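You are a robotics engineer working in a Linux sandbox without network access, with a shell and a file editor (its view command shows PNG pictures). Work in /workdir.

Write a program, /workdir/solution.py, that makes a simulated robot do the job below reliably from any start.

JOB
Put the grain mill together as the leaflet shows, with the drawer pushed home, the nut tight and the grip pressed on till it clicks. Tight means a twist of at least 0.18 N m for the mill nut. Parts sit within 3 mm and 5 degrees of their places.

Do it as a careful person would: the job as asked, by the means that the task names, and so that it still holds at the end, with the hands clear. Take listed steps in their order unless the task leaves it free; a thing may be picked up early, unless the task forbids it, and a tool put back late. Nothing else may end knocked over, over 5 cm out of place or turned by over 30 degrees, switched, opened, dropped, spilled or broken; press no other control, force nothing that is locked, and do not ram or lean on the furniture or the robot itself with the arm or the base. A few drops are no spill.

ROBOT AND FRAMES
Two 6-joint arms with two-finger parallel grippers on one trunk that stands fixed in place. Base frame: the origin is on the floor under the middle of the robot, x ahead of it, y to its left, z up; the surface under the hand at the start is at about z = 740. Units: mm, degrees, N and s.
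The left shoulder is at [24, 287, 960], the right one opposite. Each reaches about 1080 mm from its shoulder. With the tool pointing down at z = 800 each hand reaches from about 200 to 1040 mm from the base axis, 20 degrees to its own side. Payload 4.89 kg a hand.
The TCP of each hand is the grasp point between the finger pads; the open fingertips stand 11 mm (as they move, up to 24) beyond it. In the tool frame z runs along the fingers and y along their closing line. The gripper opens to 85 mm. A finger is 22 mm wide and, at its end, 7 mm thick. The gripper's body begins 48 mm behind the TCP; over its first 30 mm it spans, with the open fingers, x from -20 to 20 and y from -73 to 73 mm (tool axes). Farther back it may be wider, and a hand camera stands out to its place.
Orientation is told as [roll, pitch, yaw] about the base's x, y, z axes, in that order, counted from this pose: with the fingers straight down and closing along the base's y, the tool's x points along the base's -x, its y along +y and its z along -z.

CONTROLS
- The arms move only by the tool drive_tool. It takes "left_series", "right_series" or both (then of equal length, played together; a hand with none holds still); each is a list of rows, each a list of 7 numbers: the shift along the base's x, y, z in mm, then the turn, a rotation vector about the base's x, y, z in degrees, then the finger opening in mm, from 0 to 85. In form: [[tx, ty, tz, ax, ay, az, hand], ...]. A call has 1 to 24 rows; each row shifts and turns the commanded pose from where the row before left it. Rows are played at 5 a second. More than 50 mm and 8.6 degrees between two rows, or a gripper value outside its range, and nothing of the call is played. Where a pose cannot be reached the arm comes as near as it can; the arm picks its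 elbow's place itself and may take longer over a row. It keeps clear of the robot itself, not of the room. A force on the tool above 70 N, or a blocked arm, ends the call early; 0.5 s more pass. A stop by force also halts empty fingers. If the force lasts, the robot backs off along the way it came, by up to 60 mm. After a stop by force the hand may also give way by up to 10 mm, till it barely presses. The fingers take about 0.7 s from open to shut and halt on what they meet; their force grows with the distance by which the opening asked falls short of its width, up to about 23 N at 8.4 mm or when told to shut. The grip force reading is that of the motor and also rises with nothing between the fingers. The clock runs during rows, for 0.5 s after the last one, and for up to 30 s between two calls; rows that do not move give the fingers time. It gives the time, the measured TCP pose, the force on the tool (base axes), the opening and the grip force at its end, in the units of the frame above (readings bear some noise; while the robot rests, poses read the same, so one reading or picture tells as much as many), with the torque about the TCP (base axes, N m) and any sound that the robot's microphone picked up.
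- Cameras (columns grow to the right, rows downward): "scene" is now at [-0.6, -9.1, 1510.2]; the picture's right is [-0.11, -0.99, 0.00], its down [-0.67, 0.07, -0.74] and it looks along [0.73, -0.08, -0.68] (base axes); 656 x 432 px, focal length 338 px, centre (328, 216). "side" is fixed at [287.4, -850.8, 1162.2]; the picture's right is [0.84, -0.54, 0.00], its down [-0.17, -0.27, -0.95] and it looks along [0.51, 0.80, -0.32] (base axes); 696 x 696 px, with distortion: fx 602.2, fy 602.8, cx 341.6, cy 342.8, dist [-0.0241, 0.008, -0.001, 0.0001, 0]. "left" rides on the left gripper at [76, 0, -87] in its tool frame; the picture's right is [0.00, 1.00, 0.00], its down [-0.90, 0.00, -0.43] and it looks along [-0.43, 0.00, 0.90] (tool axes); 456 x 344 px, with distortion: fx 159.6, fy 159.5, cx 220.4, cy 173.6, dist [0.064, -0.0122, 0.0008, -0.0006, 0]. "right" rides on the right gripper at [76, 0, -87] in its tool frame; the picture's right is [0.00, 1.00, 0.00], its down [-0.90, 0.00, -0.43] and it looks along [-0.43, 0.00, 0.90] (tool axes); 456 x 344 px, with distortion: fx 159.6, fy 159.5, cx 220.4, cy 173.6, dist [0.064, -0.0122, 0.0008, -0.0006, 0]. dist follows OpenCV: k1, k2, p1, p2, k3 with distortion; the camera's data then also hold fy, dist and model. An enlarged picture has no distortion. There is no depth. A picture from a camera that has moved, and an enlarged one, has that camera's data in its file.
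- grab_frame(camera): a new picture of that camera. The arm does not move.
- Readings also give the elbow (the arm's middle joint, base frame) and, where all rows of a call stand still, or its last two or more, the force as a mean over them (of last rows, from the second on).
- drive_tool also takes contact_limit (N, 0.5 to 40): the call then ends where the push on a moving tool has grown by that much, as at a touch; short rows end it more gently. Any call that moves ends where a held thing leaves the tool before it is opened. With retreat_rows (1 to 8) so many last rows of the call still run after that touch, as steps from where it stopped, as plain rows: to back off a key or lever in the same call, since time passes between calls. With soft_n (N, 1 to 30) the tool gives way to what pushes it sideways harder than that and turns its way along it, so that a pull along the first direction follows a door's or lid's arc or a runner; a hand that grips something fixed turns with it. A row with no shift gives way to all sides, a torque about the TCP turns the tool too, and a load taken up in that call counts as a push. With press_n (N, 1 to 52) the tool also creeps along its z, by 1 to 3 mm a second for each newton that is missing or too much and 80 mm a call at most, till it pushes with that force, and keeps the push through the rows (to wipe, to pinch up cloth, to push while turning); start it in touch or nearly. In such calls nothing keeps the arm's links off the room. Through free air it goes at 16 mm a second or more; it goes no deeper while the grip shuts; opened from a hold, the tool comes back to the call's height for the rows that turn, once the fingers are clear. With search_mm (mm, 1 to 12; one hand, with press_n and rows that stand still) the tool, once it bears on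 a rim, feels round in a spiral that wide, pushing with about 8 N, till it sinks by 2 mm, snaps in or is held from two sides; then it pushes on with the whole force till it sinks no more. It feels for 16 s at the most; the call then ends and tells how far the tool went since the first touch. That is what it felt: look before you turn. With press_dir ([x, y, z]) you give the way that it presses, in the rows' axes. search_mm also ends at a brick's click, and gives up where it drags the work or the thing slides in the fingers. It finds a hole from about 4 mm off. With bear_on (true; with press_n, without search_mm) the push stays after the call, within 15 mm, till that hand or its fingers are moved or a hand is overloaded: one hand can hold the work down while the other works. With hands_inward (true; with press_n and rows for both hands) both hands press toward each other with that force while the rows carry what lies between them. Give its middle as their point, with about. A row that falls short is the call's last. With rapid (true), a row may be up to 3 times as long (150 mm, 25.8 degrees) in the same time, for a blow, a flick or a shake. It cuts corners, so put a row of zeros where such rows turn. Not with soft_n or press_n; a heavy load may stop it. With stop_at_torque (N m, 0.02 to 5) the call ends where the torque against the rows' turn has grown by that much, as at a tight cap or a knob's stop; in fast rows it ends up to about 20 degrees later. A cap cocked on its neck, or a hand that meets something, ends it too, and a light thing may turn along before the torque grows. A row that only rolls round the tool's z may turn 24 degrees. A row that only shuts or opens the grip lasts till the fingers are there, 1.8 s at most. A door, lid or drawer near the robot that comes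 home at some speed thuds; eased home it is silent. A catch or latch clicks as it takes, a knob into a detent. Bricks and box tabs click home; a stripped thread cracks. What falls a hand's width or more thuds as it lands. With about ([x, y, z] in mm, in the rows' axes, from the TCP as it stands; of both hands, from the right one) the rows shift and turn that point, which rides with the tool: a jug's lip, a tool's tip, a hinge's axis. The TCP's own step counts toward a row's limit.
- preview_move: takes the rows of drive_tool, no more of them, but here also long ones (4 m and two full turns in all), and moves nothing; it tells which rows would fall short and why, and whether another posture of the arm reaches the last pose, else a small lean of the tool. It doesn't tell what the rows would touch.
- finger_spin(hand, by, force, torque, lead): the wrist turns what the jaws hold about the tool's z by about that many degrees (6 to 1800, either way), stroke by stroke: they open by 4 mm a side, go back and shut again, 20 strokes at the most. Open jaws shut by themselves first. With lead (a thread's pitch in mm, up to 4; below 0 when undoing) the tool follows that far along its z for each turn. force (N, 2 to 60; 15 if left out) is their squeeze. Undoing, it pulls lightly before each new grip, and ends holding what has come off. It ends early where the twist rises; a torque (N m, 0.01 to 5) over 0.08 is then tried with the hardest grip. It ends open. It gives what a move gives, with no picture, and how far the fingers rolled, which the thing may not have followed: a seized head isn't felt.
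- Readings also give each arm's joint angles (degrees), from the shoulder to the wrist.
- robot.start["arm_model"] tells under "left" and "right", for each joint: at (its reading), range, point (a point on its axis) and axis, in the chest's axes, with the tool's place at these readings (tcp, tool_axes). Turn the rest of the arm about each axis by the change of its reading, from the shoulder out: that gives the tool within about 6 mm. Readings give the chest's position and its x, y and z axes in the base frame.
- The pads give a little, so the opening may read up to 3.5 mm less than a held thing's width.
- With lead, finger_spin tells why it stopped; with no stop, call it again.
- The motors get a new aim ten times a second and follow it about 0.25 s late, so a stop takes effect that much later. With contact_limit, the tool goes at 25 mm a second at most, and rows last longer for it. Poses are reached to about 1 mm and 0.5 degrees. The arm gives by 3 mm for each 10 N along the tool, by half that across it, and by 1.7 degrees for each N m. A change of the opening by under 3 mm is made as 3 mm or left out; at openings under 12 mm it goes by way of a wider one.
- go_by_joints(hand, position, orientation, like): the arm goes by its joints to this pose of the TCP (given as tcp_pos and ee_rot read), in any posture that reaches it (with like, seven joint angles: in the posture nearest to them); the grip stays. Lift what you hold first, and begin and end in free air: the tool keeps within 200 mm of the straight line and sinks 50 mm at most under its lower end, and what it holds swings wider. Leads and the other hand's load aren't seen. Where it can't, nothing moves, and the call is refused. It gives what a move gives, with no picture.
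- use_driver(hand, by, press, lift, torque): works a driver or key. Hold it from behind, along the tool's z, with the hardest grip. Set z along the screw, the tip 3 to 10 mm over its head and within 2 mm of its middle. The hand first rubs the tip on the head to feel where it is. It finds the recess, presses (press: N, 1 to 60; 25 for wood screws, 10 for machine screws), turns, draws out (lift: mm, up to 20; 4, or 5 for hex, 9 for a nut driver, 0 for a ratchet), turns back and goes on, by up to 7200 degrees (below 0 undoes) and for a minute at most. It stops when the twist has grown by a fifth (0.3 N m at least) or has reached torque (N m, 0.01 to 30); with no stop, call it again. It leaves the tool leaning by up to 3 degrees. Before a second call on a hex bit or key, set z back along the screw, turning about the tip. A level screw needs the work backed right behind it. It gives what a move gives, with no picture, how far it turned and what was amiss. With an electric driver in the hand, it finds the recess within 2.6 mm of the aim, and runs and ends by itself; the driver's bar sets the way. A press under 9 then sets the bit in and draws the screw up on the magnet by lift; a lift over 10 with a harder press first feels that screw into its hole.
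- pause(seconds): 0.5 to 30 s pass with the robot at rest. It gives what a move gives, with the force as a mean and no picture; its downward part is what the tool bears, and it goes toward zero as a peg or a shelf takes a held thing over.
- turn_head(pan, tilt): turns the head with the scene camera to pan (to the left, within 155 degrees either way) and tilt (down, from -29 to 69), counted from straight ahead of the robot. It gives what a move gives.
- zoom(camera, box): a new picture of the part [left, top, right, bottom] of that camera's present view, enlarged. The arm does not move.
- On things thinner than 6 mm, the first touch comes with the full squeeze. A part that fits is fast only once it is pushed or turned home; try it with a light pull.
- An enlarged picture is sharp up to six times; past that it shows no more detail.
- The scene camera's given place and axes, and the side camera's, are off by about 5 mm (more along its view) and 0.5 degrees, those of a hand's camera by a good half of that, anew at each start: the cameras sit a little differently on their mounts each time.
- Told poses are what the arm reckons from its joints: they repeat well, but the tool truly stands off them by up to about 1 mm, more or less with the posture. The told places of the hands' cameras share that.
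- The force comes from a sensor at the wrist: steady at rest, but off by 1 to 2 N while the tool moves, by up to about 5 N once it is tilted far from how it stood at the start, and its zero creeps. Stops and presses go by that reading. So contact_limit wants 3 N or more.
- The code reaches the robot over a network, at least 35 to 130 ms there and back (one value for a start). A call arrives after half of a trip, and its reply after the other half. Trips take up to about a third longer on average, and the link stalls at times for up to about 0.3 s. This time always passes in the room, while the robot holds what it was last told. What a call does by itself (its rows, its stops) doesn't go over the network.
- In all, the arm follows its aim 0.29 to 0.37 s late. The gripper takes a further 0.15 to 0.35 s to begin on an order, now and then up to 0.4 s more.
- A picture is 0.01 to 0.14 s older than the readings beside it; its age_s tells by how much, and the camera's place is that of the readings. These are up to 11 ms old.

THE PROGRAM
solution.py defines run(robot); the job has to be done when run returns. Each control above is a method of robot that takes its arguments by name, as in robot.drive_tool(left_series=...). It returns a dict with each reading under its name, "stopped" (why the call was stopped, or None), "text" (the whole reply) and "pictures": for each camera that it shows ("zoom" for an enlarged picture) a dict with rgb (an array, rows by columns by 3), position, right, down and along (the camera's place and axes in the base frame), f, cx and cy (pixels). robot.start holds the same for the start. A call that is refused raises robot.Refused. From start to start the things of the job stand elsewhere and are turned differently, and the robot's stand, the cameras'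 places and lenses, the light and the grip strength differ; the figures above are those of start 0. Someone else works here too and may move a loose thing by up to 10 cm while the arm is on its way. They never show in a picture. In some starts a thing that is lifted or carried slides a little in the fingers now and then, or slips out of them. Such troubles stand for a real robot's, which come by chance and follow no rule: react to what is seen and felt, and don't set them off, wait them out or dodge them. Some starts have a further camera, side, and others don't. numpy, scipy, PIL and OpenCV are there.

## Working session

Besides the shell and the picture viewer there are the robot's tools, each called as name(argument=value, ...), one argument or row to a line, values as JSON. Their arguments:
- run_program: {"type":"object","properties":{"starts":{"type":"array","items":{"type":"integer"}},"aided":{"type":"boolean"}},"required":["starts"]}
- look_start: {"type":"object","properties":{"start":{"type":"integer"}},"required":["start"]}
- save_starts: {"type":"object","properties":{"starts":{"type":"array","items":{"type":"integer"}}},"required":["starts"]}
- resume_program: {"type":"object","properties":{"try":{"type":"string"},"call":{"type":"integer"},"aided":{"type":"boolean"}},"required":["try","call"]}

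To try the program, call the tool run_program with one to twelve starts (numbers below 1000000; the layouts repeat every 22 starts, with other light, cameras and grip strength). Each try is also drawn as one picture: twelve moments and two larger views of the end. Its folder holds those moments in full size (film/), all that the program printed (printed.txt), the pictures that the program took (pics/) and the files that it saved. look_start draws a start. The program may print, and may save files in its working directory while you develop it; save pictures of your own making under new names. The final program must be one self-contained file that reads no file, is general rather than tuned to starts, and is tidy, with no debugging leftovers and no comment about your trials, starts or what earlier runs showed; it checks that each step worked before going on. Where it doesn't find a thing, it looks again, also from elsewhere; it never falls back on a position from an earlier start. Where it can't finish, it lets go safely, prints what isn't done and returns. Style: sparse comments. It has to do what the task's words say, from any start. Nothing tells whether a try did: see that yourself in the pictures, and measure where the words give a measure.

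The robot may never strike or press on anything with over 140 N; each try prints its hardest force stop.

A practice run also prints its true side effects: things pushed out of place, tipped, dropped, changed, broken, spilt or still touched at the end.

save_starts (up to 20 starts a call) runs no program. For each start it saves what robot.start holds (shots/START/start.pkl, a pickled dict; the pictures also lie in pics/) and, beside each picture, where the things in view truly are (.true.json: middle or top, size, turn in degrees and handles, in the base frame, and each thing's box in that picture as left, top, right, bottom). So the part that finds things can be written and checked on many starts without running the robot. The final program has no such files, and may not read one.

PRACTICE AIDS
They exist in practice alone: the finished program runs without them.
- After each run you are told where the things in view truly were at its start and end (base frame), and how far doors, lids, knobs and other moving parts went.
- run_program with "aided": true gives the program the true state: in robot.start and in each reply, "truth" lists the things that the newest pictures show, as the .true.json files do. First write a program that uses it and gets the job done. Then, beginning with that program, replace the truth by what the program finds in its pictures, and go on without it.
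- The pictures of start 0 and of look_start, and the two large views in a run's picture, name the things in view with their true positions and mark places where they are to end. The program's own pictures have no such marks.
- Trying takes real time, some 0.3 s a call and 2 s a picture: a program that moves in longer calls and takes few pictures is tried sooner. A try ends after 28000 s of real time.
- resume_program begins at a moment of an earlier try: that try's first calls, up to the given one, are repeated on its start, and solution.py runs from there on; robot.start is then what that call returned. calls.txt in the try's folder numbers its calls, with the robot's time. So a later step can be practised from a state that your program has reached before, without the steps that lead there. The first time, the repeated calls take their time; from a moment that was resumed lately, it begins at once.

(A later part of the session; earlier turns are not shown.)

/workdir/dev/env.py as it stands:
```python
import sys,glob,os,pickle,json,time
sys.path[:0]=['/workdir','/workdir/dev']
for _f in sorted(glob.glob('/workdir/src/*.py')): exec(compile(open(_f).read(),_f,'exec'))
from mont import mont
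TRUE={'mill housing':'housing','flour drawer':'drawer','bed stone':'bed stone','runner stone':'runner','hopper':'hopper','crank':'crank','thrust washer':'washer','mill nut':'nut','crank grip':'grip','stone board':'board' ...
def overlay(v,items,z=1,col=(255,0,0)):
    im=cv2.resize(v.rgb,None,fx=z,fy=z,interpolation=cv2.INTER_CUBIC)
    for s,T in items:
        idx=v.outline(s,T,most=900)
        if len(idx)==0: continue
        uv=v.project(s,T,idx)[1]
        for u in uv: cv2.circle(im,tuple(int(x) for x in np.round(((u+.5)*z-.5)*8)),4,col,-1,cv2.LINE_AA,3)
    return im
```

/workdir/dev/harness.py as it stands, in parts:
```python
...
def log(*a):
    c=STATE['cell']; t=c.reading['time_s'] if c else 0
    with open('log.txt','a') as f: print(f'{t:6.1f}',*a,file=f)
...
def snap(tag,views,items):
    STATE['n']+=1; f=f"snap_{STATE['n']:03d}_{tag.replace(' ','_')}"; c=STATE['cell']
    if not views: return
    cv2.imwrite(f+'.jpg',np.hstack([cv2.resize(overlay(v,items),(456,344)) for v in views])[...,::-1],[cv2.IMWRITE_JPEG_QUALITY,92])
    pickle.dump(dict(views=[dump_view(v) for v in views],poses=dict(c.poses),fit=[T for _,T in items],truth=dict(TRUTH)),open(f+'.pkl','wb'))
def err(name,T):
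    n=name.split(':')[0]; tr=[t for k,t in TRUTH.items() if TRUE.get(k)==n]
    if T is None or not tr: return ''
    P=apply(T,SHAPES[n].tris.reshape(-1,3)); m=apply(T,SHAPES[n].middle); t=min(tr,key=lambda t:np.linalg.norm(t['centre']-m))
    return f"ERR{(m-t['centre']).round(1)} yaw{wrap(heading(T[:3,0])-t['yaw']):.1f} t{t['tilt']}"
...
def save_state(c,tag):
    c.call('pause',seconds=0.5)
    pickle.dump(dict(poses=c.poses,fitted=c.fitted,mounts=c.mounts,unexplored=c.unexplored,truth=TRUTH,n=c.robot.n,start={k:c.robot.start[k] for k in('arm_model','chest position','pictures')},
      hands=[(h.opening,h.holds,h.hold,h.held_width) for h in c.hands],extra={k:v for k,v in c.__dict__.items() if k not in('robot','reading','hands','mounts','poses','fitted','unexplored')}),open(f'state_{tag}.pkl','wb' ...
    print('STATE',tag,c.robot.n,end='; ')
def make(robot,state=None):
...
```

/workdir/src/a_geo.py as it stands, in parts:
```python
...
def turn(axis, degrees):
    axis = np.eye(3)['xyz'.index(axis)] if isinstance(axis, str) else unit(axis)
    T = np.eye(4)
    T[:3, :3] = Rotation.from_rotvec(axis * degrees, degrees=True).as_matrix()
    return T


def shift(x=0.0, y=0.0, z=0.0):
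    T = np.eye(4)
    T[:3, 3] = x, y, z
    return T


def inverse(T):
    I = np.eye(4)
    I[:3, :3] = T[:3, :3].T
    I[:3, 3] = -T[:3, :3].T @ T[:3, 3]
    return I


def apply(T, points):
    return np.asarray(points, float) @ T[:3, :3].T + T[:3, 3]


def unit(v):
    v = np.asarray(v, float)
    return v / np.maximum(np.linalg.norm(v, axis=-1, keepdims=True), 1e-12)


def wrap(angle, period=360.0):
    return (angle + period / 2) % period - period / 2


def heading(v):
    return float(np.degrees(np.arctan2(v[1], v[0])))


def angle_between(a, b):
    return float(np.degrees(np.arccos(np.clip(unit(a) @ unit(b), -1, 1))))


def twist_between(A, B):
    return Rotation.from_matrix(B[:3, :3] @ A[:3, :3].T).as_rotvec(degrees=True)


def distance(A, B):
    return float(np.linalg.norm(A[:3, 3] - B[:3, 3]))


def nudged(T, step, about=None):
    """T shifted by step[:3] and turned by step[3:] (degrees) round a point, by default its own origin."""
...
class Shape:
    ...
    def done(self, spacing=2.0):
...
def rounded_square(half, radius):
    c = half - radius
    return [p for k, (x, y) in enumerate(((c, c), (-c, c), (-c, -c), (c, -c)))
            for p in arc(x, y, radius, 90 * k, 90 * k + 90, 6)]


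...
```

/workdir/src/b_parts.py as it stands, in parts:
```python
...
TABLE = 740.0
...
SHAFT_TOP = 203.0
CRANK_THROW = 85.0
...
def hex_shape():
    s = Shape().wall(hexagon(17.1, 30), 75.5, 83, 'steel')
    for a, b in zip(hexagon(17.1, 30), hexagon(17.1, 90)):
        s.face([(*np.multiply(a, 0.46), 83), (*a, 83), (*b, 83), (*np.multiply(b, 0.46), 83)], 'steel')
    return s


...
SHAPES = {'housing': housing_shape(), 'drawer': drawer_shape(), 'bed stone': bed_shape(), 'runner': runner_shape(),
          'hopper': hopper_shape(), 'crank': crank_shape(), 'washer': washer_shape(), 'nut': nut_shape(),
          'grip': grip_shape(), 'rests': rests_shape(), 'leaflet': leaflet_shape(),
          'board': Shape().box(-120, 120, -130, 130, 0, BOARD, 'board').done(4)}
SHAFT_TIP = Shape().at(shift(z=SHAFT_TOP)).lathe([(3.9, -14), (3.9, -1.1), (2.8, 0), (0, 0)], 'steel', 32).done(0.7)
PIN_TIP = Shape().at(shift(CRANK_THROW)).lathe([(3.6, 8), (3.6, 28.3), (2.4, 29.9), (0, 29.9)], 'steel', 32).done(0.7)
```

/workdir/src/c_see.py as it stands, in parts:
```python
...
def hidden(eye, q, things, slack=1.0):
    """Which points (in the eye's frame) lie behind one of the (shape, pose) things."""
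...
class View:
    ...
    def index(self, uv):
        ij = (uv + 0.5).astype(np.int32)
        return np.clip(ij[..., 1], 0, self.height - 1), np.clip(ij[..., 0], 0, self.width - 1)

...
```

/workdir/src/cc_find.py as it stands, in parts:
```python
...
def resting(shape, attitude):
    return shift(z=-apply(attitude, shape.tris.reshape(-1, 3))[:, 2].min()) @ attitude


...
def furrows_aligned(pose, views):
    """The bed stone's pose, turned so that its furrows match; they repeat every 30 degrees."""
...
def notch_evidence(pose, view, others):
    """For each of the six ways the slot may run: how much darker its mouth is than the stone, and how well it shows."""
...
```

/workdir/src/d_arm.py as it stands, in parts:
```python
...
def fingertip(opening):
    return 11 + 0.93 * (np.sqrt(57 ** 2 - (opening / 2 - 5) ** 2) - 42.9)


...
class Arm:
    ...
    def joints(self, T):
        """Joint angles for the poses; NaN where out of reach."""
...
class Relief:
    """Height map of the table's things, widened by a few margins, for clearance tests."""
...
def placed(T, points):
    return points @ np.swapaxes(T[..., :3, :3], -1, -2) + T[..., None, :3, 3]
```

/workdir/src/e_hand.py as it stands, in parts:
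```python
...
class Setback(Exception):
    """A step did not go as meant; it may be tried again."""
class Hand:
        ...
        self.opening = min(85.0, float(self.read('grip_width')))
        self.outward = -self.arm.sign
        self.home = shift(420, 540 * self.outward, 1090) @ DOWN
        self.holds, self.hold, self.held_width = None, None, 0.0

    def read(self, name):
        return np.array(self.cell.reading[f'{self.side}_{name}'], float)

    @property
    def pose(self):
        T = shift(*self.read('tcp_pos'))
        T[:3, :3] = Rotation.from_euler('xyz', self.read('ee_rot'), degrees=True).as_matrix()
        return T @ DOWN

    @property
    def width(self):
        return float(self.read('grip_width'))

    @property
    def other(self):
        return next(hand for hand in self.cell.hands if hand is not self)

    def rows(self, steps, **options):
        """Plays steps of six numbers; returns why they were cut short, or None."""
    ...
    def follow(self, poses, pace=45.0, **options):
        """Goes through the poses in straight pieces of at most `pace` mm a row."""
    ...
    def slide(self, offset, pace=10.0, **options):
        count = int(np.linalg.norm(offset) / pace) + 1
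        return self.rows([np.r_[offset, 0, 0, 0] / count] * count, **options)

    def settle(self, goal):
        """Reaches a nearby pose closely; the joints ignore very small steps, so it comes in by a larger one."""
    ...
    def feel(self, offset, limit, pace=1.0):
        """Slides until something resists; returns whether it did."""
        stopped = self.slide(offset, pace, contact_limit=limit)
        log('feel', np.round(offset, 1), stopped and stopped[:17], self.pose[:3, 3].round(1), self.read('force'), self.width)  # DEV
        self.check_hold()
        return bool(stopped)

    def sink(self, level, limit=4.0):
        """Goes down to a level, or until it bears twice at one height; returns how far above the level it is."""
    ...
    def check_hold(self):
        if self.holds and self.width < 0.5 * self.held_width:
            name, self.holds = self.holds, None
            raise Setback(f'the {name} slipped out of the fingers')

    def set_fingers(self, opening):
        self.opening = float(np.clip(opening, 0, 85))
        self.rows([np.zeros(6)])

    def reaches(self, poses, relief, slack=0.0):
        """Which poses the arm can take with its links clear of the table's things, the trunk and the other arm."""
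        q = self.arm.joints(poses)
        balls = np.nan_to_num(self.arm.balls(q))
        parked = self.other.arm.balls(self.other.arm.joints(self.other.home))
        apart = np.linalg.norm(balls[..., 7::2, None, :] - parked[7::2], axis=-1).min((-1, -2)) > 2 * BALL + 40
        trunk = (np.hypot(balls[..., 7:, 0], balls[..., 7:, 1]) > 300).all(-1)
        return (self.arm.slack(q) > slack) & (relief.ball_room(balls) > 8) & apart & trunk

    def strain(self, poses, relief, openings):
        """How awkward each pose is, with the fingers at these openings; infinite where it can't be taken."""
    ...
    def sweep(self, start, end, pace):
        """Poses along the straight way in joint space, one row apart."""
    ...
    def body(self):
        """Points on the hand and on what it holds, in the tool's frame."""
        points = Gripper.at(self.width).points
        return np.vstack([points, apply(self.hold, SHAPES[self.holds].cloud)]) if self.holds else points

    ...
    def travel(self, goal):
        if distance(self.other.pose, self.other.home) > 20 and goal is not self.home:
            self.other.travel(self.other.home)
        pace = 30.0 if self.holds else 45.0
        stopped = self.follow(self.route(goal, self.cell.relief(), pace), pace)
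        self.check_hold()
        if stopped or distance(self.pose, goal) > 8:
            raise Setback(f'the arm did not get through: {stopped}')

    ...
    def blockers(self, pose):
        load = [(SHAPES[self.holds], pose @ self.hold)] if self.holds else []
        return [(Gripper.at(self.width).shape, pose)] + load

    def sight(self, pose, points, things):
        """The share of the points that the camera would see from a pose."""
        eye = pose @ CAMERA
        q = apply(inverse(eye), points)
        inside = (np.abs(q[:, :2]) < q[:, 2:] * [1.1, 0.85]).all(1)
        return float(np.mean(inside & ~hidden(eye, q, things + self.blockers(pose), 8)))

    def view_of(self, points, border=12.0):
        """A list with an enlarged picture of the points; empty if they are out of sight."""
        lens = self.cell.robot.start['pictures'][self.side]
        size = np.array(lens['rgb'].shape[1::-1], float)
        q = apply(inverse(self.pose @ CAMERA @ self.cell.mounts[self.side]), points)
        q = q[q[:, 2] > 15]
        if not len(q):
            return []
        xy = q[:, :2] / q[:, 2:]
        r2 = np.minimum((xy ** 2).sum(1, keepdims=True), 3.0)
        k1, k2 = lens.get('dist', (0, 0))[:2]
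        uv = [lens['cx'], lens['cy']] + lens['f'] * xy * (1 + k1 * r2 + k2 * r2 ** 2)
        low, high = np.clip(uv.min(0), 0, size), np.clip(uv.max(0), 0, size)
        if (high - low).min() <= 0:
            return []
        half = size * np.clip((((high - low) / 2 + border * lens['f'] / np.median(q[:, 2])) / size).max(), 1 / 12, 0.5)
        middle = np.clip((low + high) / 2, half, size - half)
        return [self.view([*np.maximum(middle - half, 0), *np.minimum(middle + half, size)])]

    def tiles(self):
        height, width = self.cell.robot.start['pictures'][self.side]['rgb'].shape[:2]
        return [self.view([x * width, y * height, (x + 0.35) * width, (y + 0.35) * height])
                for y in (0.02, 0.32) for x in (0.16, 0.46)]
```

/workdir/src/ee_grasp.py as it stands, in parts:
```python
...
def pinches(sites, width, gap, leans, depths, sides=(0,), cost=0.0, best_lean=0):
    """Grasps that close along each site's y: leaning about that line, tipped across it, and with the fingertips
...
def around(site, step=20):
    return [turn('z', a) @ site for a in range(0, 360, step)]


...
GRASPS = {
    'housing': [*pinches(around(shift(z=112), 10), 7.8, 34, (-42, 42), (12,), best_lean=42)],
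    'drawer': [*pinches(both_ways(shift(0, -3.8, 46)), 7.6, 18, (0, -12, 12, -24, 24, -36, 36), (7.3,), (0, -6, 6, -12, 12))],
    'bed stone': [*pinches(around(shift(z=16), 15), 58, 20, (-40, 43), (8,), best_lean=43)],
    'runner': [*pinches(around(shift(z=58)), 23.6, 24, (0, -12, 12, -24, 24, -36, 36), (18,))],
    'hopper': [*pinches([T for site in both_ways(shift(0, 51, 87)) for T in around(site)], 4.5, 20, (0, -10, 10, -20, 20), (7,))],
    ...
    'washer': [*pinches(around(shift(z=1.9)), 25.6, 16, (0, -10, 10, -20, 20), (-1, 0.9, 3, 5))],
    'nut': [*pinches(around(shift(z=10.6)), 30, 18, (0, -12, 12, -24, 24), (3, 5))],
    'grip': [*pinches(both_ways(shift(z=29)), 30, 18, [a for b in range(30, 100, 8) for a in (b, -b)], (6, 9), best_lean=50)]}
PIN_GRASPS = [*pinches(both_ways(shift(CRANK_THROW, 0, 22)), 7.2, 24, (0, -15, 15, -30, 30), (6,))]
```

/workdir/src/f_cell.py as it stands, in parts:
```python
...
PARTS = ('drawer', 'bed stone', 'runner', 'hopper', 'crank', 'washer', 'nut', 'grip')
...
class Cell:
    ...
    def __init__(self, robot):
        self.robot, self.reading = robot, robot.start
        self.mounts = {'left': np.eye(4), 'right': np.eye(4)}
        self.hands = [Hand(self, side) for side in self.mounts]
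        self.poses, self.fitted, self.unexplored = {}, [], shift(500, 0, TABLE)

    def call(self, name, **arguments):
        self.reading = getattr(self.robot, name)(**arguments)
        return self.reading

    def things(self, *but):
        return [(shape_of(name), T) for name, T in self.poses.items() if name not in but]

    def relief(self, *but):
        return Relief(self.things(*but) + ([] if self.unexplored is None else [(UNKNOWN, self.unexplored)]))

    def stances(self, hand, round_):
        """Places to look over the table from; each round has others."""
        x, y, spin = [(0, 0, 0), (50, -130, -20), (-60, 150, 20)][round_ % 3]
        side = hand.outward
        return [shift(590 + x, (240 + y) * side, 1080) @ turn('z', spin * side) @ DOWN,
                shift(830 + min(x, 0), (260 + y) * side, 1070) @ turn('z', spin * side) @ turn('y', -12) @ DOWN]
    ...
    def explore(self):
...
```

```bash
cd /workdir
cat > src/g_work.py <<'E'
# ---------------------------------------------------------------- taking and placing

ROUND = ('bed stone', 'hopper', 'washer', 'nut', 'grip')
SEEN = 0.45

# The grasps that may be used, the poses in which the part may be let go, and the offset from which it comes in.
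Way = namedtuple('Way', 'grasps ends back')


def ring(radius, count):
    return np.array([(x, y, 0) for x, y in arc(0, 0, radius, 0, 360 - 360 / count, count)])


def best_fit(shape, starts, *arguments):
    return max((fit(shape, T, *arguments) for T in starts), key=lambda result: result[1])


def levelled(name, pose):
    """A pose that is upright within the fit's error is made exactly so; a lying round part gets a level y."""
    tilt = angle_between(pose[:3, 2], UP)
    if tilt < 2:
        return nudged(pose, np.r_[0, 0, 0, np.degrees(np.cross(pose[:3, 2], UP))], apply(pose, SHAPES[name].middle))
    if name in ROUND and 40 < tilt < 140:
        return shift(*pose[:3, 3]) @ turn('z', heading(pose[:3, 2])) @ turn('y', tilt)
    return pose


class Worker(Cell):
    """Plans, takes and carries."""

    def place_costs(self, hand, hold, width, way, relief):
        ends = way.ends @ inverse(hold)
        cost = hand.strain(ends, relief, [width, width + 8])
        able = np.isfinite(cost)
        cost[able] += hand.strain(shift(*way.back) @ ends[able], relief, [width])
        return cost

    def pick_costs(self, hand, grasps, pose, relief):
        at = pose @ np.array([g.frame for g in grasps])
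        turned = 3 - np.einsum('nij,ij->n', at[:, :3, :3], hand.pose[:3, :3])
        cost = np.array([g.cost for g in grasps]) + np.where(at[:, 2, 2] < -0.6, turned / 10, np.inf)
        for width, opening in {(g.width, g.opening) for g in grasps}:
            alike = np.array([(g.width, g.opening) == (width, opening) for g in grasps])
            for poses, shut in ((at, True), (at @ shift(z=-20), False), (at @ shift(z=-45), False), (shift(z=25) @ at, False)):
                able = np.flatnonzero(np.isfinite(cost) & alike)
                cost[able] += hand.strain(poses[able], relief, [opening] + [width] * shut) * (1 if shut else 0.2)
        return cost

    def plan(self, name, way, hands=None):
        """The hand and grasp that take the part most easily from where it is to the end of the way, if any do."""
        relief, least, best = self.relief(name), np.inf, (None, None)
        for hand in hands or self.hands:
            picks = self.pick_costs(hand, way.grasps, self.poses[name], relief) + 0.3 * hand.parked
            for k in np.argsort(picks)[:80]:
                if picks[k] >= least:
                    break
                grasp = way.grasps[k]
                cost = picks[k] + self.place_costs(hand, inverse(grasp.settled), grasp.width, way, relief).min()
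                if cost < least:
                    least, best = cost, (hand, grasp)
        log('plan', name, round(least, 1), best[0] and best[0].side, best[1] and (self.poses[name] @ best[1].frame)[:3, 2].round(2))  # DEV
        return best

    def stances_near(self, hand, pose, points, things, offsets):
        """Of the offsets from a pose, those that are clear, with how well each shows the points."""
        relief, poses = self.relief(), np.array([shift(*offset) @ pose for offset in offsets])
        clear = hand.reaches(poses, relief, 1) & (relief.room(placed(poses, hand.body())) >= 10)
        return [(hand.sight(T, points, things), T) for T in poses[clear]]

    def aside(self, hand, name, near):
        """A list with the place beside and above `near` that shows a part best; empty if none is clear."""
        points = apply(self.poses[name], SHAPES[name].cloud)
        top = points[np.argsort(-points[:, 2])[:len(points) // 2]][::max(1, len(points) // 60)]
        offsets = [offset + UP * rise for offset in ring(75, 8) for rise in (25, 70)] + [-near[:3, 2] * 60]
        stances = self.stances_near(hand, near, top, self.things(name), offsets)
        return [T for _, T in sorted(stances, key=lambda r: distance(r[1], hand.pose) / 2000 - r[0])[:1]]

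    def refit(self, name, views):
        """Fits a loose part to close views, from several starts if one does not settle it."""
        shape, pose = SHAPES[name], self.poses[name]
        arguments = views, (4, 4, 3, 4, 4, 0.01 if name in ROUND else 5), (3, 2, 1.2, 0.7, 0.5), self.things(name), pose[:3, :3]
        found, share = best_fit(shape, [pose @ turn('z', a) for a in ((0, 20, 40) if name == 'runner' else (0,))], *arguments)
        if share > 0.65:
            return found, share
        sight = unit(pose[:3, 3] - views[-1].pose[:3, 3])
        return best_fit(shape, [found] + [shift(*d) @ pose for d in (-9 * sight, 9 * sight, *ring(5, 4))], *arguments)

    def study(self, hand, name, stances, views=()):
        """Looks at a loose part from each stance and corrects its pose; returns all the views."""
        shape, views, found = SHAPES[name], list(views), self.poses[name]
        for T in stances:
            hand.travel(T)
            latest = hand.view_of(apply(self.poses[name], shape.cloud))
            views += latest
            found, share = self.refit(name, views) if latest else (found, 0.0)
            still = fit(shape, found, latest, (1, 1, 1, 0.01, 0.01, 0.01), (0.8,), self.things(name))[1]
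            log('study', name, round(share, 2), round(still, 2), 'moved', (found[:3, 3] - self.poses[name][:3, 3]).round(1), 'tilt', round(angle_between(found[:3, 2], UP), 1), err(name, found))  # DEV
            snap('study_' + name, views, [(shape, found)])  # DEV
            if min(share, still) < SEEN:
                raise Setback(f'the {name} is not where it was')
        self.poses[name] = levelled(name, found)
        return views

    def find_slot(self, hand, views):
        """Turns the bed stone's pose so that its x runs along the slot; returns whether a mouth of it showed clearly."""
        name = 'bed stone'
        pose, others, relief = furrows_aligned(self.poses[name], views), self.things(name), self.relief()
        mouths = np.array([pose @ turn('z', a) @ shift(29.1, 0, 3) for a in range(0, 360, 30)])
        places = ((-38, 0, 0, 75), (-25, 20, 0, 75), (-25, 0, 70, 75), (-25, 0, -70, 75), (0, -30, 120, 70),
                  (0, -30, -120, 70), (-38, 0, 0, 150), (-20, 0, 110, 130), (-20, 0, -110, 130))
        stances = np.array([shift(*pose[:3, 3]) @ turn('z', a) @ turn('y', lean) @ DOWN @ shift(x, y, -back)
                            for a in range(0, 360, 20) for lean, x, y, back in places])
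        stances = stances[hand.reaches(stances, relief, 3) & (relief.room(placed(stances, hand.body())) >= 10)]
        shows = np.zeros((len(stances), 6))
        for k, T in enumerate(stances):
            facing = np.einsum('ij,ij->i', unit(apply(T, CAMERA[:3, 3]) - mouths[:, :3, 3]), mouths[:, :3, 0])
            shows[k] = (facing * hand.sees(T, mouths[:, :3, 3], others, 1)).reshape(2, 6).max(0)
        dark, shown = np.zeros(6), np.zeros(6)
        for _ in range(4):
            gain = np.maximum(np.minimum(shows, 0.6) - shown, 0).sum(1)
            if gain.max(initial=0) < 0.1:
                break
            k = np.argmax(gain - np.array([np.linalg.norm(twist_between(T, hand.pose)) for T in stances]) / 400)
            hand.travel(stances[k])
            for view in hand.view_of(apply(pose, SHAPES[name].cloud), 4):
                near = fit(SHAPES[name], pose, [view], (1, 1, 1, 0.01, 0.01, 0.01), (1.2, 0.7, 0.4), others)[0]
                seen, facing = notch_evidence(near, view, others)
                dark = np.where(facing > shown, seen, dark)
                log('notch', seen, facing, shows[k])  # DEV
                snap('notch', [view], [(SHAPES[name], near)])  # DEV
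            shown = np.maximum(shown, shows[k])
            if dark.max() > 0.28:
                break
        self.poses[name] = pose @ turn('z', 30 * np.argmax(dark))
        log('slot', dark, err(name, self.poses[name]))  # DEV
        return np.diff(np.sort(dark))[-1] > (0.15 if shown.min() < 0.4 else 0.06)

    def close_on(self, hand, name, grasp):
        """Moves in and shuts the fingers; returns where the intended grasp lies in the tool's frame."""
        at = self.poses[name] @ grasp.frame
        hand.settle(at @ shift(z=-32))
        if hand.feel(at[:3, 2] * 26, 5, 4) or hand.feel(at[:3, 3] - hand.pose[:3, 3], 4, 1.5):
            if distance(hand.pose, at) > 2.5:
                hand.slide(at[:3, 2] * -45)
                raise Setback(f'the fingers met something on the way to the {name}')
            hand.slide(UP * 1.2)
        hand.set_fingers(0)
        log('closed', name, hand.width, hand.read('grip_force'), hand.read('force'), (hand.pose[:3, 3] - at[:3, 3]).round(1))  # DEV
        if not -4.5 < hand.width - grasp.width < 3:
            hand.withdraw(grasp.opening)
            raise Setback(f'the fingers did not close on the {name}')
        return inverse(hand.pose) @ at

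    def take(self, name, way, slot=False):
        """Takes a part up in a grasp that suits the way; returns the hand, or None if there is no such grasp."""
        hand, grasp = self.plan(name, way)
        if hand is None:
            return None
        hand.set_fingers(grasp.opening)
        before = self.poses[name] @ grasp.frame @ shift(z=-45)
        views = self.study(hand, name, [*self.aside(hand, name, before), before])
        if slot and not self.find_slot(hand, views):
            return None
        grasp = self.plan(name, way, [hand])[1]
        if grasp is None:
            return None
        before = self.poses[name] @ grasp.frame @ shift(z=-45)
        if abs(hand.opening - grasp.opening) > 1:
            hand.set_fingers(grasp.opening)
        if distance(before, hand.pose) > 12 or np.linalg.norm(twist_between(before, hand.pose)) > 25:
            self.study(hand, name, [before], views)
        miss = self.close_on(hand, name, grasp)
        hand.holds, hand.held_width = name, hand.width
        hand.hold = shift(miss[0, 3], 0, miss[2, 3]) @ inverse(grasp.settled)
        pose, mill = self.poses.pop(name), self.poses['housing']
        threaded = np.hypot(*(pose - mill)[:2, 3]) < 6
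        hand.slide(UP * (mill[2, 3] + SHAFT_TOP + 15 - pose[2, 3] if threaded else 25), 5)
        log('lifted', hand.width, hand.read('force'), hand.read('moment'))  # DEV
        hand.check_hold()
        return hand

    def check_load(self, hand):
        """Measures how the part sits in the fingers."""
        shape, tool = SHAPES[hand.holds], hand.pose
        expected = tool @ hand.hold
        views = hand.view_of(apply(expected, shape.cloud), 12)
        arguments = views, (1.5, 0.7, 1.5, 2, 4, 2), (2, 1.2, 0.7, 0.4), self.things(), tool[:3, :3]
        pose, share = fit(shape, expected, *arguments)
        if share < 0.7:
            slides = itertools.product((-5, 0, 5), (-4, 0, 4, 8), (-10, 0, 10))
            pose, share = best_fit(shape, [pose] + [tool @ shift(x, 0, z) @ turn('y', a) @ hand.hold for x, z, a in slides], *arguments)
        if hand.holds in ROUND:
            pose = pose @ turn('z', -twist_between(np.eye(4), inverse(expected) @ pose)[2])
        log('load', hand.holds, round(share, 2), (apply(inverse(tool) @ pose, shape.middle) - apply(hand.hold, shape.middle)).round(2), twist_between(hand.hold, inverse(tool) @ pose).round(1), err(hand.holds, pose))  # DEV
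        snap('load_' + hand.holds, views, [(shape, pose)])  # DEV
        if share < SEEN:
            raise Setback(f'the {hand.holds} has shifted in the fingers')
        hand.hold = inverse(tool) @ pose

    def best_end(self, hand, way):
        """The index of the end that suits the held part best."""
        cost = self.place_costs(hand, hand.hold, hand.held_width, way, self.relief())
        roll = hand.arm.joints(way.ends @ inverse(hand.hold))[:, 5] - hand.arm.joints(hand.pose)[5]
        cost += np.nan_to_num(np.abs(roll)) / 200
        if np.isinf(cost.min()):
            raise Setback(f'the {hand.holds} cannot be placed from this grasp')
        return np.argmin(cost)

    def let_go(self, hand, gap=14):
        name, hand.holds = hand.holds, None
        self.poses[name] = hand.pose @ hand.hold
        hand.withdraw(hand.held_width + gap)

    def way_aside(self, name):
        """To the roomiest spot on each side of the table's near part."""
        shape, relief = SHAPES[name], self.relief(name)
        front = max([T[0, 3] - 250 for key, T in self.poses.items() if key.startswith('board')], default=600)
        taken = np.argwhere(relief.height[::4, ::4] > TABLE + 1) * 4 * Relief.CELL + Relief.ORIGIN
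        rest = resting(shape, LOOKS[name].attitudes[0])
        ends = []
        for hand in self.hands:
            spots = np.array([(x, y * hand.outward) for x in max(front, 480) + np.arange(0, 200, 20) for y in range(40, 460, 20)])
            room = np.minimum(cKDTree(taken).query(spots)[0] - shape.radius, 90)
            x, y = spots[np.argmax(room - np.linalg.norm(spots - (600, 260 * hand.outward), axis=1) / 10)]
            ends += [shift(x, y, TABLE) @ turn('z', a) @ rest for a in range(0, 360, 20)]
        return Way(GRASPS[name] + SPARE_GRASPS.get(name, []), np.array(ends), UP * 40)

    def put_down(self, hand):
        name, way = hand.holds, self.way_aside(hand.holds)
        end = way.ends[self.best_end(hand, way)]
        hand.travel(shift(*way.back) @ end @ inverse(hand.hold))
        self.check_load(hand)
        goal = end @ inverse(hand.hold)
        hand.follow([shift(z=14) @ goal], 10, contact_limit=6)
        hand.sink(goal[2, 3] - 6)
        self.let_go(hand)
        self.poses[name] = end
        log('put down', name, end[:3, 3])  # DEV

    def set_aside(self, name):
        """Moves a part to an open spot, or else the nearest loose part that hems it in."""
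        loose = [other for other in PARTS if other in self.poses and other not in self.fitted]
        for other in sorted(loose, key=lambda other: distance(self.poses[other], self.poses[name]))[:3]:
            hand = self.take(other, self.way_aside(other))
            if hand:
                return self.put_down(hand)
        raise Setback(f'the {name} cannot be reached')
E
cat > src/h_job.py <<'E'
# ---------------------------------------------------------------- the job

SEATS = {'drawer': shift(0, -49.3, 13.5), 'bed stone': shift(z=84), 'runner': shift(z=104.5), 'hopper': shift(z=81),
         'crank': shift(z=180.2), 'washer': shift(z=188.2), 'nut': shift(z=192), 'grip': shift(CRANK_THROW, 0, 188.2)}
PERIOD = {'bed stone': 180, 'runner': 60, 'crank': 360}
# How far above its seat a part may be when the fingers leave it.
SHORT_OF_SEAT = {'nut': 9.5, 'grip': 12.0}
DRAWER_AJAR = 24.0
PITCH = 1.5
TIGHT = 0.18


class Assembler(Worker):
    def draw_near(self):
        """Slides the housing by its shaft to where both hands can work on it from above."""
        mill, relief = self.poses['housing'], self.relief('housing')
        boards = [T[0, 3] for name, T in self.poses.items() if name.startswith('board')]
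        wanted = np.clip(min(boards, default=mill[0, 3]) - 200, 620, 690) - mill[0, 3]
        if wanted > -40:
            return
        rim = apply(mill, [(x, y, 4) for x, y in rounded_square(84.7, 18)])
        rim = np.concatenate([np.linspace(a, b, 12) for a, b in zip(rim, np.roll(rim, 1, 0))])
        moves = [np.array([wanted * share, side, 0]) for share in (1, 0.8, 0.6, 0.4) for side in range(-60, 61, 10)]
        rooms = [relief.room(np.vstack(rim + np.linspace(0.15, 1, 12)[:, None, None] * move), 0) for move in moves]
        move, room = max(zip(moves, rooms), key=lambda r: (r[1] >= 5, -r[0][0], r[1], -abs(mill[1, 3] + r[0][1]) - 2 * abs(r[0][1])))
        log('move', move, room)  # DEV
        grasps = [g._replace(cost=g.cost + 12 * (1 - abs(unit(move) @ (mill @ g.frame)[:3, 1]))) for g in SHAFT_GRASPS]
        hand, grasp = self.plan('housing', Way(grasps, np.array([shift(*move) @ mill]), -move / 2))
        if hand is None or room < 2:
            return
        hand.set_fingers(grasp.opening)
        hand.travel(mill @ grasp.frame @ shift(z=-70))
        if fit(SHAPES['housing'], mill, hand.view_of(apply(mill, SHAPES['housing'].cloud)), (2, 2, 1, 0.02, 0.02, 1),
               (2, 1.2, 0.8), self.things('housing'))[1] < SEEN:
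            raise Setback('the housing is not where it was')
        self.close_on(hand, 'housing', grasp)
        start = hand.pose
        hand.feel(move, 32, 5)
        self.note('housing', shift(*hand.pose[:3, 3] - start[:3, 3]) @ mill)
        hand.withdraw(grasp.opening, 70)
        self.measure(hand, 'housing', shift(z=60) @ hand.pose, apply(self.poses['housing'], SHAFT_TIP.cloud))

    def seat(self, name):
        mill = self.poses['housing']
        if name == 'crank':
            return mill @ SEATS[name] @ turn('z', wrap(twist_between(mill, self.poses['runner'])[2], 60))
        if name == 'grip':
            return mill @ turn('z', twist_between(mill, self.poses['crank'])[2]) @ SEATS[name]
        return mill @ SEATS[name]

    def way_in(self, name):
        seat = self.seat(name)
        if name == 'drawer':
            return Way(GRASPS[name], np.array([seat @ shift(y=-DRAWER_AJAR)]), seat[:3, 1] * (DRAWER_AJAR - 105))
        ends = np.array([seat @ turn('z', a) for a in range(0, 360, PERIOD.get(name, 20))])
        return Way(GRASPS[name], ends, UP * (self.tip_height(name) + 25 - seat[2, 3]))

    def tip_height(self, name):
        """The height of the shaft's or pin's tip that the part has to pass."""
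        return self.poses['crank'][2, 3] + PIN_TIP.high[2] if name == 'grip' else self.poses['housing'][2, 3] + SHAFT_TOP

    def bring(self, name):
        """Gets a part into a hand, in a grasp from which it can be fitted."""
        for attempt in range(6):
            hand = self.take(name, self.way_in(name), slot=name == 'bed stone')
            if hand:
                return hand
            if attempt % 2:
                self.set_aside(name)
        raise Setback(f'no grasp suits the {name}')

    def measure(self, hand, name, pose, focus):
        """Measures the housing, or the crank on it, from two places near a pose; returns close views of the focus."""
        shape, known = SHAPES[name], self.poses[name]
        offsets = [o + UP * 12 for radius in (40, 75) for o in ring(radius, 8)]
        stances = self.stances_near(hand, pose, focus[::max(1, len(focus) // 20)], self.things(), offsets)
        if not stances:
            raise Setback(f'there is no room to look at the {name}')

        def merit(pair):
            (sight, first), (other_sight, second) = pair
            return (sight + other_sight + min(distance(first, second), 90) / 150
                    - distance(first, hand.pose) / 3000 - distance(second, pose) / 500)

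        wide, close = [], []
        for _, T in max(itertools.product(stances, stances), key=merit):
            hand.travel(T)
            wide += hand.view_of(apply(known, shape.cloud))
            close += hand.view_of(focus, 16)
        arguments = wide, (5, 5, 0.7, 0.03, 0.03, 3), (4, 3, 2, 1.2, 0.7), self.things(name)
        found, share = fit(shape, known, *arguments)
        if share < 0.6:
            found, share = best_fit(shape, [found] + [known @ turn('z', a) for a in (-12, 12, -24, 24)], *arguments)
        log('mill', name, round(share, 2), (found[:3, 3] - known[:3, 3]).round(1), round(twist_between(known, found)[2], 1), err(name, found))  # DEV
        snap('mill', wide + close, [(shape, found)])  # DEV
        if share < SEEN:
            raise Setback(f'the {name} is not where it was')
        self.note(name, found)
        return close

    def present(self, hand):
        """Carries the held part before its place and measures both; returns the pose in which the part is to end."""
        name, way = hand.holds, self.way_in(hand.holds)
        k, rise = self.best_end(hand, way), UP * (30 if name == 'drawer' else 0)
        base, tip = ('crank', PIN_TIP) if name == 'grip' else ('housing', SHAFT_TIP)
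        focus = [(x, -50, z) for x in (-44, 44) for z in (15, 40, 68)] if name == 'drawer' else tip.cloud
        views = self.measure(hand, base, shift(*way.back + rise) @ way.ends[k] @ inverse(hand.hold), apply(self.poses[base], focus))
        end = self.way_in(name).ends[k]
        if name == 'crank':
            starts = [self.poses['runner'] @ turn('z', a) for a in (0, -10, 10, -20, 20, 30)]
            found, share = best_fit(HEX, starts, views, (1, 1, 0.5, 0.01, 0.01, 4), (1.2, 0.7, 0.4), self.things())
            log('hex', round(share, 2), round(twist_between(self.poses['runner'], found)[2], 1), err('runner', found))  # DEV
            snap('hex', views, [(HEX, found)])  # DEV
            self.poses['runner'] = self.poses['runner'] @ turn('z', twist_between(self.poses['runner'], found)[2])
            end = self.seat(name)
        if name != 'drawer':
            found, share = fit(tip, self.poses[base], views, (1.5, 1.5, 0.7, 0.01, 0.01, 0.01), (1.2, 0.7, 0.4, 0.25), self.things(base))
            log('tip', round(share, 2), (found - self.poses[base])[:3, 3].round(2))  # DEV
            if share > SEEN:
                self.note(base, found)
                end[:3, 3] = apply(found, (CRANK_THROW, 0, 8) if name == 'grip' else SEATS[name][:3, 3])
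        hand.travel(shift(*way.back + rise) @ end @ inverse(hand.hold))
        self.check_load(hand)
        return end

    def confirm(self, hand, name, end, within=2.5):
        """Looks whether a part that was let go sits as meant, and notes it as fitted."""
        shape, self.poses[name] = SHAPES[name], end
        views = hand.view_of(apply(end, shape.cloud))
        for T in self.aside(hand, name, hand.pose):
            hand.travel(T)
            views += hand.view_of(apply(end, shape.cloud))
        spread = (1.5, 1.5, 2, 1, 1, 0.01 if name in ROUND else 4)
        starts = [shift(z=4) @ end] + [end @ turn('z', a) for a in ((0, -8, 8) if name == 'crank' else (0,))]
        found, share = best_fit(shape, starts, views, spread, (2, 1.2, 0.7, 0.5), self.things(name))
        off, tilt = (inverse(end) @ found)[:3, 3], angle_between(found[:3, 2], UP)
        log('confirm', name, round(share, 2), off.round(1), round(tilt, 1), round(twist_between(end, found)[2], 1), err(name, found))  # DEV
        snap('confirm_' + name, views, [(shape, found)])  # DEV
        if share < SEEN or np.abs(off).max() > within or tilt > 4:
            self.poses[name] = found
            raise Setback(f'the {name} does not sit in its place')
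        self.poses[name] = end @ turn('z', twist_between(end, found)[2])
        self.fitted.append(name)

    def fit_drawer(self):
        hand = self.bring('drawer')
        for _ in range(3):
            end, back = self.present(hand), self.way_in('drawer').back
            goal = shift(z=2.2) @ end @ inverse(hand.hold)
            hand.settle(shift(*back) @ goal)
            hand.feel(-back, 5, 3)
            if distance(hand.pose, goal) < 12:
                hand.slide(UP * -1.5)
                self.let_go(hand, 8)
                return self.push_drawer()
            hand.follow([shift(*back) @ goal], 10)
        raise Setback('the drawer does not slide in')

    def push_with(self, pushes, back, but):
        """The hand and the pose, of those given, in which shut fingers push most easily, coming from `back`."""
        relief = self.relief(*but)
        costs = [hand.strain(pushes, relief, [0]) + hand.strain(shift(*back) @ pushes, relief, [0]) + hand.parked
                 + np.nan_to_num(np.abs(hand.arm.joints(pushes) - hand.arm.joints(hand.pose))[:, 5]) / 300 for hand in self.hands]
        if np.isinf(np.min(costs)):
            raise Setback('there is no room to push')
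        h, k = np.unravel_index(np.argmin(costs), np.shape(costs))
        self.hands[h].set_fingers(0)
        return self.hands[h], pushes[k]

    def push_drawer(self):
        home = self.seat('drawer')
        back = home[:3, 1] * ((inverse(home) @ self.poses['drawer'])[1, 3] - 12)
        pushes = np.array([home @ shift(0, -38, 21) @ turn('x', lean) @ turn('z', a) @ DOWN @ shift(z=-fingertip(0))
                           for a in (90, -90) for lean in (0, 20)])
        hand, push = self.push_with(pushes[::2] if len(self.fitted) < 3 else pushes[1::2], back, ['drawer'])
        hand.travel(shift(*back - push[:3, 2] * 45) @ push)
        hand.follow([shift(*back) @ push], 5, contact_limit=5)
        hand.feel(-back + home[:3, 1] * 6, 7, 1.5)
        log('pushed', (inverse(home) @ (hand.pose - push))[:3, 3].round(1))  # DEV
        hand.slide(home[:3, 1] * -15)
        hand.withdraw(60, 70)
        self.confirm(hand, 'drawer', home)

    def thread(self, hand, end):
        """Passes the held part over the shaft or pin and down to its seat; if that fails, lifts it off again."""
        name, goal = hand.holds, end @ inverse(hand.hold)
        above = shift(z=self.tip_height(name) + 4 - end[2, 3]) @ goal
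        hand.settle(above)
        height, stalls = np.inf, 0
        while stalls < 2:
            before, height = height, hand.sink(goal[2, 3] - 3) - 3
            log('bears', name, (hand.pose - goal)[:3, 3].round(1), hand.read('force'))  # DEV
            if height < SHORT_OF_SEAT.get(name, 2.0):
                return True
            stalls += before - height < 1.5
            if stalls and name == 'crank':
                hand.rows([np.r_[0, 0, 0, 0, 0, a] for a in [1.5] * 5 + [-1.5] * 10 + [1.5] * 5], press_n=3, press_dir=[0, 0, -1])
            if stalls < 2:
                hand.rows([np.zeros(6)], press_n=5, search_mm=3, press_dir=[0, 0, -1])
                hand.slide(UP * 1.5)
        hand.slide(UP * (above[2, 3] + 20 - hand.pose[2, 3]), 5)
        return False

    def set_on(self, name):
        """Brings a part and sets it on the shaft or pin; returns the hand that still holds it, and its seat."""
        hand = self.bring(name)
        for _ in range(2):
            end = self.present(hand)
            if self.thread(hand, end):
                return hand, end
        raise Setback(f'the {name} does not go on')

    def fit_on_shaft(self, name):
        hand, end = self.set_on(name)
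        self.let_go(hand)
        self.confirm(hand, name, end)
        if name == 'crank':
            self.aim_crank()

    def aim_crank(self):
        """Turns the crank by its pin until it points as on the leaflet."""
        for _ in range(4):
            goal = self.poses['housing'] @ SEATS['crank']
            spin = twist_between(self.poses['crank'], goal)[2]
            if abs(spin) < 2.5:
                return
            arc_of = [nudged(np.eye(4), np.r_[0, 0, 0, UP * a], goal[:3, 3]) for a in np.linspace(0, np.clip(spin, -60, 60), 13)[1:]]
            hand, grasp = self.plan('crank', Way(PIN_GRASPS, arc_of[-1:] @ self.poses['crank'], UP * 30))
            if hand is None:
                break
            hand.set_fingers(grasp.opening)
            hand.travel(self.poses['crank'] @ grasp.frame @ shift(z=-45))
            self.close_on(hand, 'crank', grasp)
            start = hand.pose
            hand.follow(arc_of @ start, 12, contact_limit=10)
            turned = self.poses['crank'] @ turn('z', twist_between(start, hand.pose)[2])
            hand.withdraw(grasp.opening)
            self.fitted.remove('crank')
            self.confirm(hand, 'crank', turned)
        raise Setback('the crank does not point as on the leaflet')

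    def fit_nut(self):
        hand, end = self.set_on('nut')
        hand.holds, self.poses['nut'] = None, end
        self.tighten(hand)
        self.confirm(hand, 'nut', end)

    def tighten(self, hand):
        """Spins the nut down, then turns it on in small steps until the wrist reads a lasting twist."""
        seat, twists = self.seat('nut'), []
        for _ in range(6):
            stopped = self.call('finger_spin', hand=hand.side, by=720, lead=PITCH, torque=0.3)['stopped']
            hand.opening = hand.width
            log('spun', stopped, self.reading.get('fingers rolled'), (hand.pose - seat)[:3, 3].round(1), hand.read('ee_rot'))  # DEV
            if stopped:
                break
        for _ in range(4):
            grasps = np.array([seat @ g.frame for g in GRASPS['nut']])
            roll = hand.arm.joints(grasps)[:, 5]
            hand.follow(hand.sweep(hand.pose, grasps[np.nanargmin(np.abs(roll) + grasps[:, 2, 3])], 45))
            zero = hand.read('moment')[2]
            hand.set_fingers(0)
            for _ in range(20):
                hand.rows([np.r_[0, 0, 0, 0, 0, -3.0]])
                twists.append(hand.read('moment')[2] - zero)
                if sum(t > 0.3 for t in twists) == 3:
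                    break
            hand.set_fingers(46)
            log('twists', np.array(twists[-20:]).round(2))  # DEV
            if sum(t > 0.3 for t in twists) == 3:
                break
        hand.slide(UP * 40)
        if sorted(twists)[-3] < 1.25 * TIGHT:
            raise Setback('the nut is not tight')

    def fit_grip(self):
        hand, end = self.set_on('grip')
        self.let_go(hand)
        self.press_grip(end)

    def press_grip(self, end):
        """Presses on the grip's top with shut fingers, harder and harder until it clicks."""
        pushes = np.array([end @ shift(z=SHAPES['grip'].high[2]) @ turn('z', a) @ DOWN @ shift(z=-fingertip(0)) for a in range(0, 360, 30)])
        hand, push = self.push_with(pushes, UP * 40, ['grip'])
        hand.travel(shift(z=40) @ push)
        hand.settle(shift(z=SHORT_OF_SEAT['grip'] + 6) @ push)
        hand.feel(UP * -(SHORT_OF_SEAT['grip'] + 10), 4)
        for force in (10, 14, 18, 22, 27, 33, 40):
            if 'snap' in self.sounds or hand.pose[2, 3] < push[2, 3] - 14:
                break
            hand.rows([np.zeros(6)] * 10, press_n=force)
            log('press', force, (hand.pose - push)[:3, 3].round(1), hand.read('force'), self.sounds)  # DEV
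        hand.slide(UP * 12, 3)
        hand.withdraw(60, 35)
        if 'snap' not in self.sounds:
            raise Setback('the grip did not click')
        self.confirm(hand, 'grip', end)

    def fit_part(self, name):
        special = {'drawer': self.fit_drawer, 'nut': self.fit_nut, 'grip': self.fit_grip}
        special[name]() if name in special else self.fit_on_shaft(name)
E
python - <<'E'
p='/workdir/src/e_hand.py'; s=open(p).read()
s=s.replace('''    @property
    def other(self):''','''    @property
    def parked(self):
        return distance(self.pose, self.home) < 20

    @property
    def other(self):''')
s=s.replace("if distance(self.other.pose, self.other.home) > 20 and goal is not self.home:","if not self.other.parked and goal is not self.home:")
s=s.replace('''    def reaches(self''','''    def withdraw(self, opening, back=45.0):
        self.set_fingers(opening)
        self.slide(self.pose[:3, 2] * -back, 15)

    def reaches(self''')
a=s.index("    def sight(self"); b=s.index("    def view_of")
s=s[:a]+'''    def sees(self, pose, points, things, slack=8.0):
        """Which of the points the camera would see from a pose."""
        eye = pose @ CAMERA
        q = apply(inverse(eye), points)
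        return (np.abs(q[:, :2]) < q[:, 2:] * [1.1, 0.85]).all(1) & ~hidden(eye, q, things + self.blockers(pose), slack)

'''+s[b:]
open(p,'w').write(s)
p='/workdir/src/g_work.py'; s=open(p).read()
s=s.replace("hand.sight(T, points, things)","hand.sees(T, points, things).mean()")
open(p,'w').write(s)
p='/workdir/src/f_cell.py'; s=open(p).read()
s=s.replace("""        self.poses, self.fitted, self.unexplored = {}, [], shift(500, 0, TABLE)
""","""        self.poses, self.fitted, self.unexplored, self.sounds = {}, [], shift(500, 0, TABLE), ''
""")
s=s.replace("""        self.reading = getattr(self.robot, name)(**arguments)
        return self.reading
""","""        try:
            self.reading = getattr(self.robot, name)(**arguments)
        except self.robot.Refused as refusal:
            raise Setback(str(refusal))
        self.sounds += str(self.reading.get('heard', ''))
        if self.reading.get('heard'): log('HEARD', self.reading['heard'])  # DEV
        return self.reading

    def note(self, name, pose):
        \"\"\"Notes a thing's new pose; the housing takes the fitted parts along.\"\"\"
        change = pose @ inverse(self.poses[name])
        for moved in [name] + self.fitted * (name == 'housing'):
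            self.poses[moved] = change @ self.poses[moved]
""")
open(p,'w').write(s)
p='/workdir/src/ee_grasp.py'; s=open(p).read()
s=s.replace("""    'housing': [*pinches(around(shift(z=112), 10), 7.8, 34, (-42, 42), (12,), best_lean=42)],
""","")
s=s.replace("'nut': [*pinches(around(shift(z=10.6)), 30, 18, (0, -12, 12, -24, 24), (3, 5))]","'nut': [*pinches(around(shift(z=10.6)), 30, 18, (0,), (3, 5))]")
s+="""SHAFT_GRASPS = [*pinches(around(shift(z=112), 10), 7.8, 34, (-42, 42), (12,), best_lean=42)]
# Grasps that only serve to set a part aside.
SPARE_GRASPS = {'bed stone': [*pinches(around(shift(z=12)), 58, 14, (0, -20, 20), (6,))],
                'nut': [*pinches(around(shift(z=10.6)), 30, 18, (-15, 15, -30, 30), (3, 5))]}
"""
open(p,'w').write(s)
p='/workdir/src/b_parts.py'; s=open(p).read()
s=s.replace("SHAFT_TIP = ","HEX = hex_shape().done(0.7)\nSHAFT_TIP = ",1)
open(p,'w').write(s)
E
cat > solution.py <<'E'
exec(open('/workdir/dev/harness.py').read())
def run(robot):
    c=make(robot)
    try:
        c.explore(); save_state(c,'explored'); c.draw_near(); save_state(c,'near')
        for n in PARTS:
            c.fit_part(n); save_state(c,n.replace(' ','_'))
        for h in c.hands: h.travel(h.home)
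    except Setback as e:
        log('SETBACK',e); print('SETBACK',e); save_state(c,'fail')
        for h in c.hands: snap('fail',h.tiles(),[])
E
sed -i 's/    print(.STATE.,tag,c.robot.n,end=.; .)/    log("STATE",tag,c.robot.n)/' dev/harness.py; grep -n STATE dev/harness.py | tail -2; python -c "exec(open('dev/env.py').read())"
```

```text
35:    log("STATE",tag,c.robot.n)
40:    c=Assembler(spy); c.reading=robot.start; STATE['cell']=c
```

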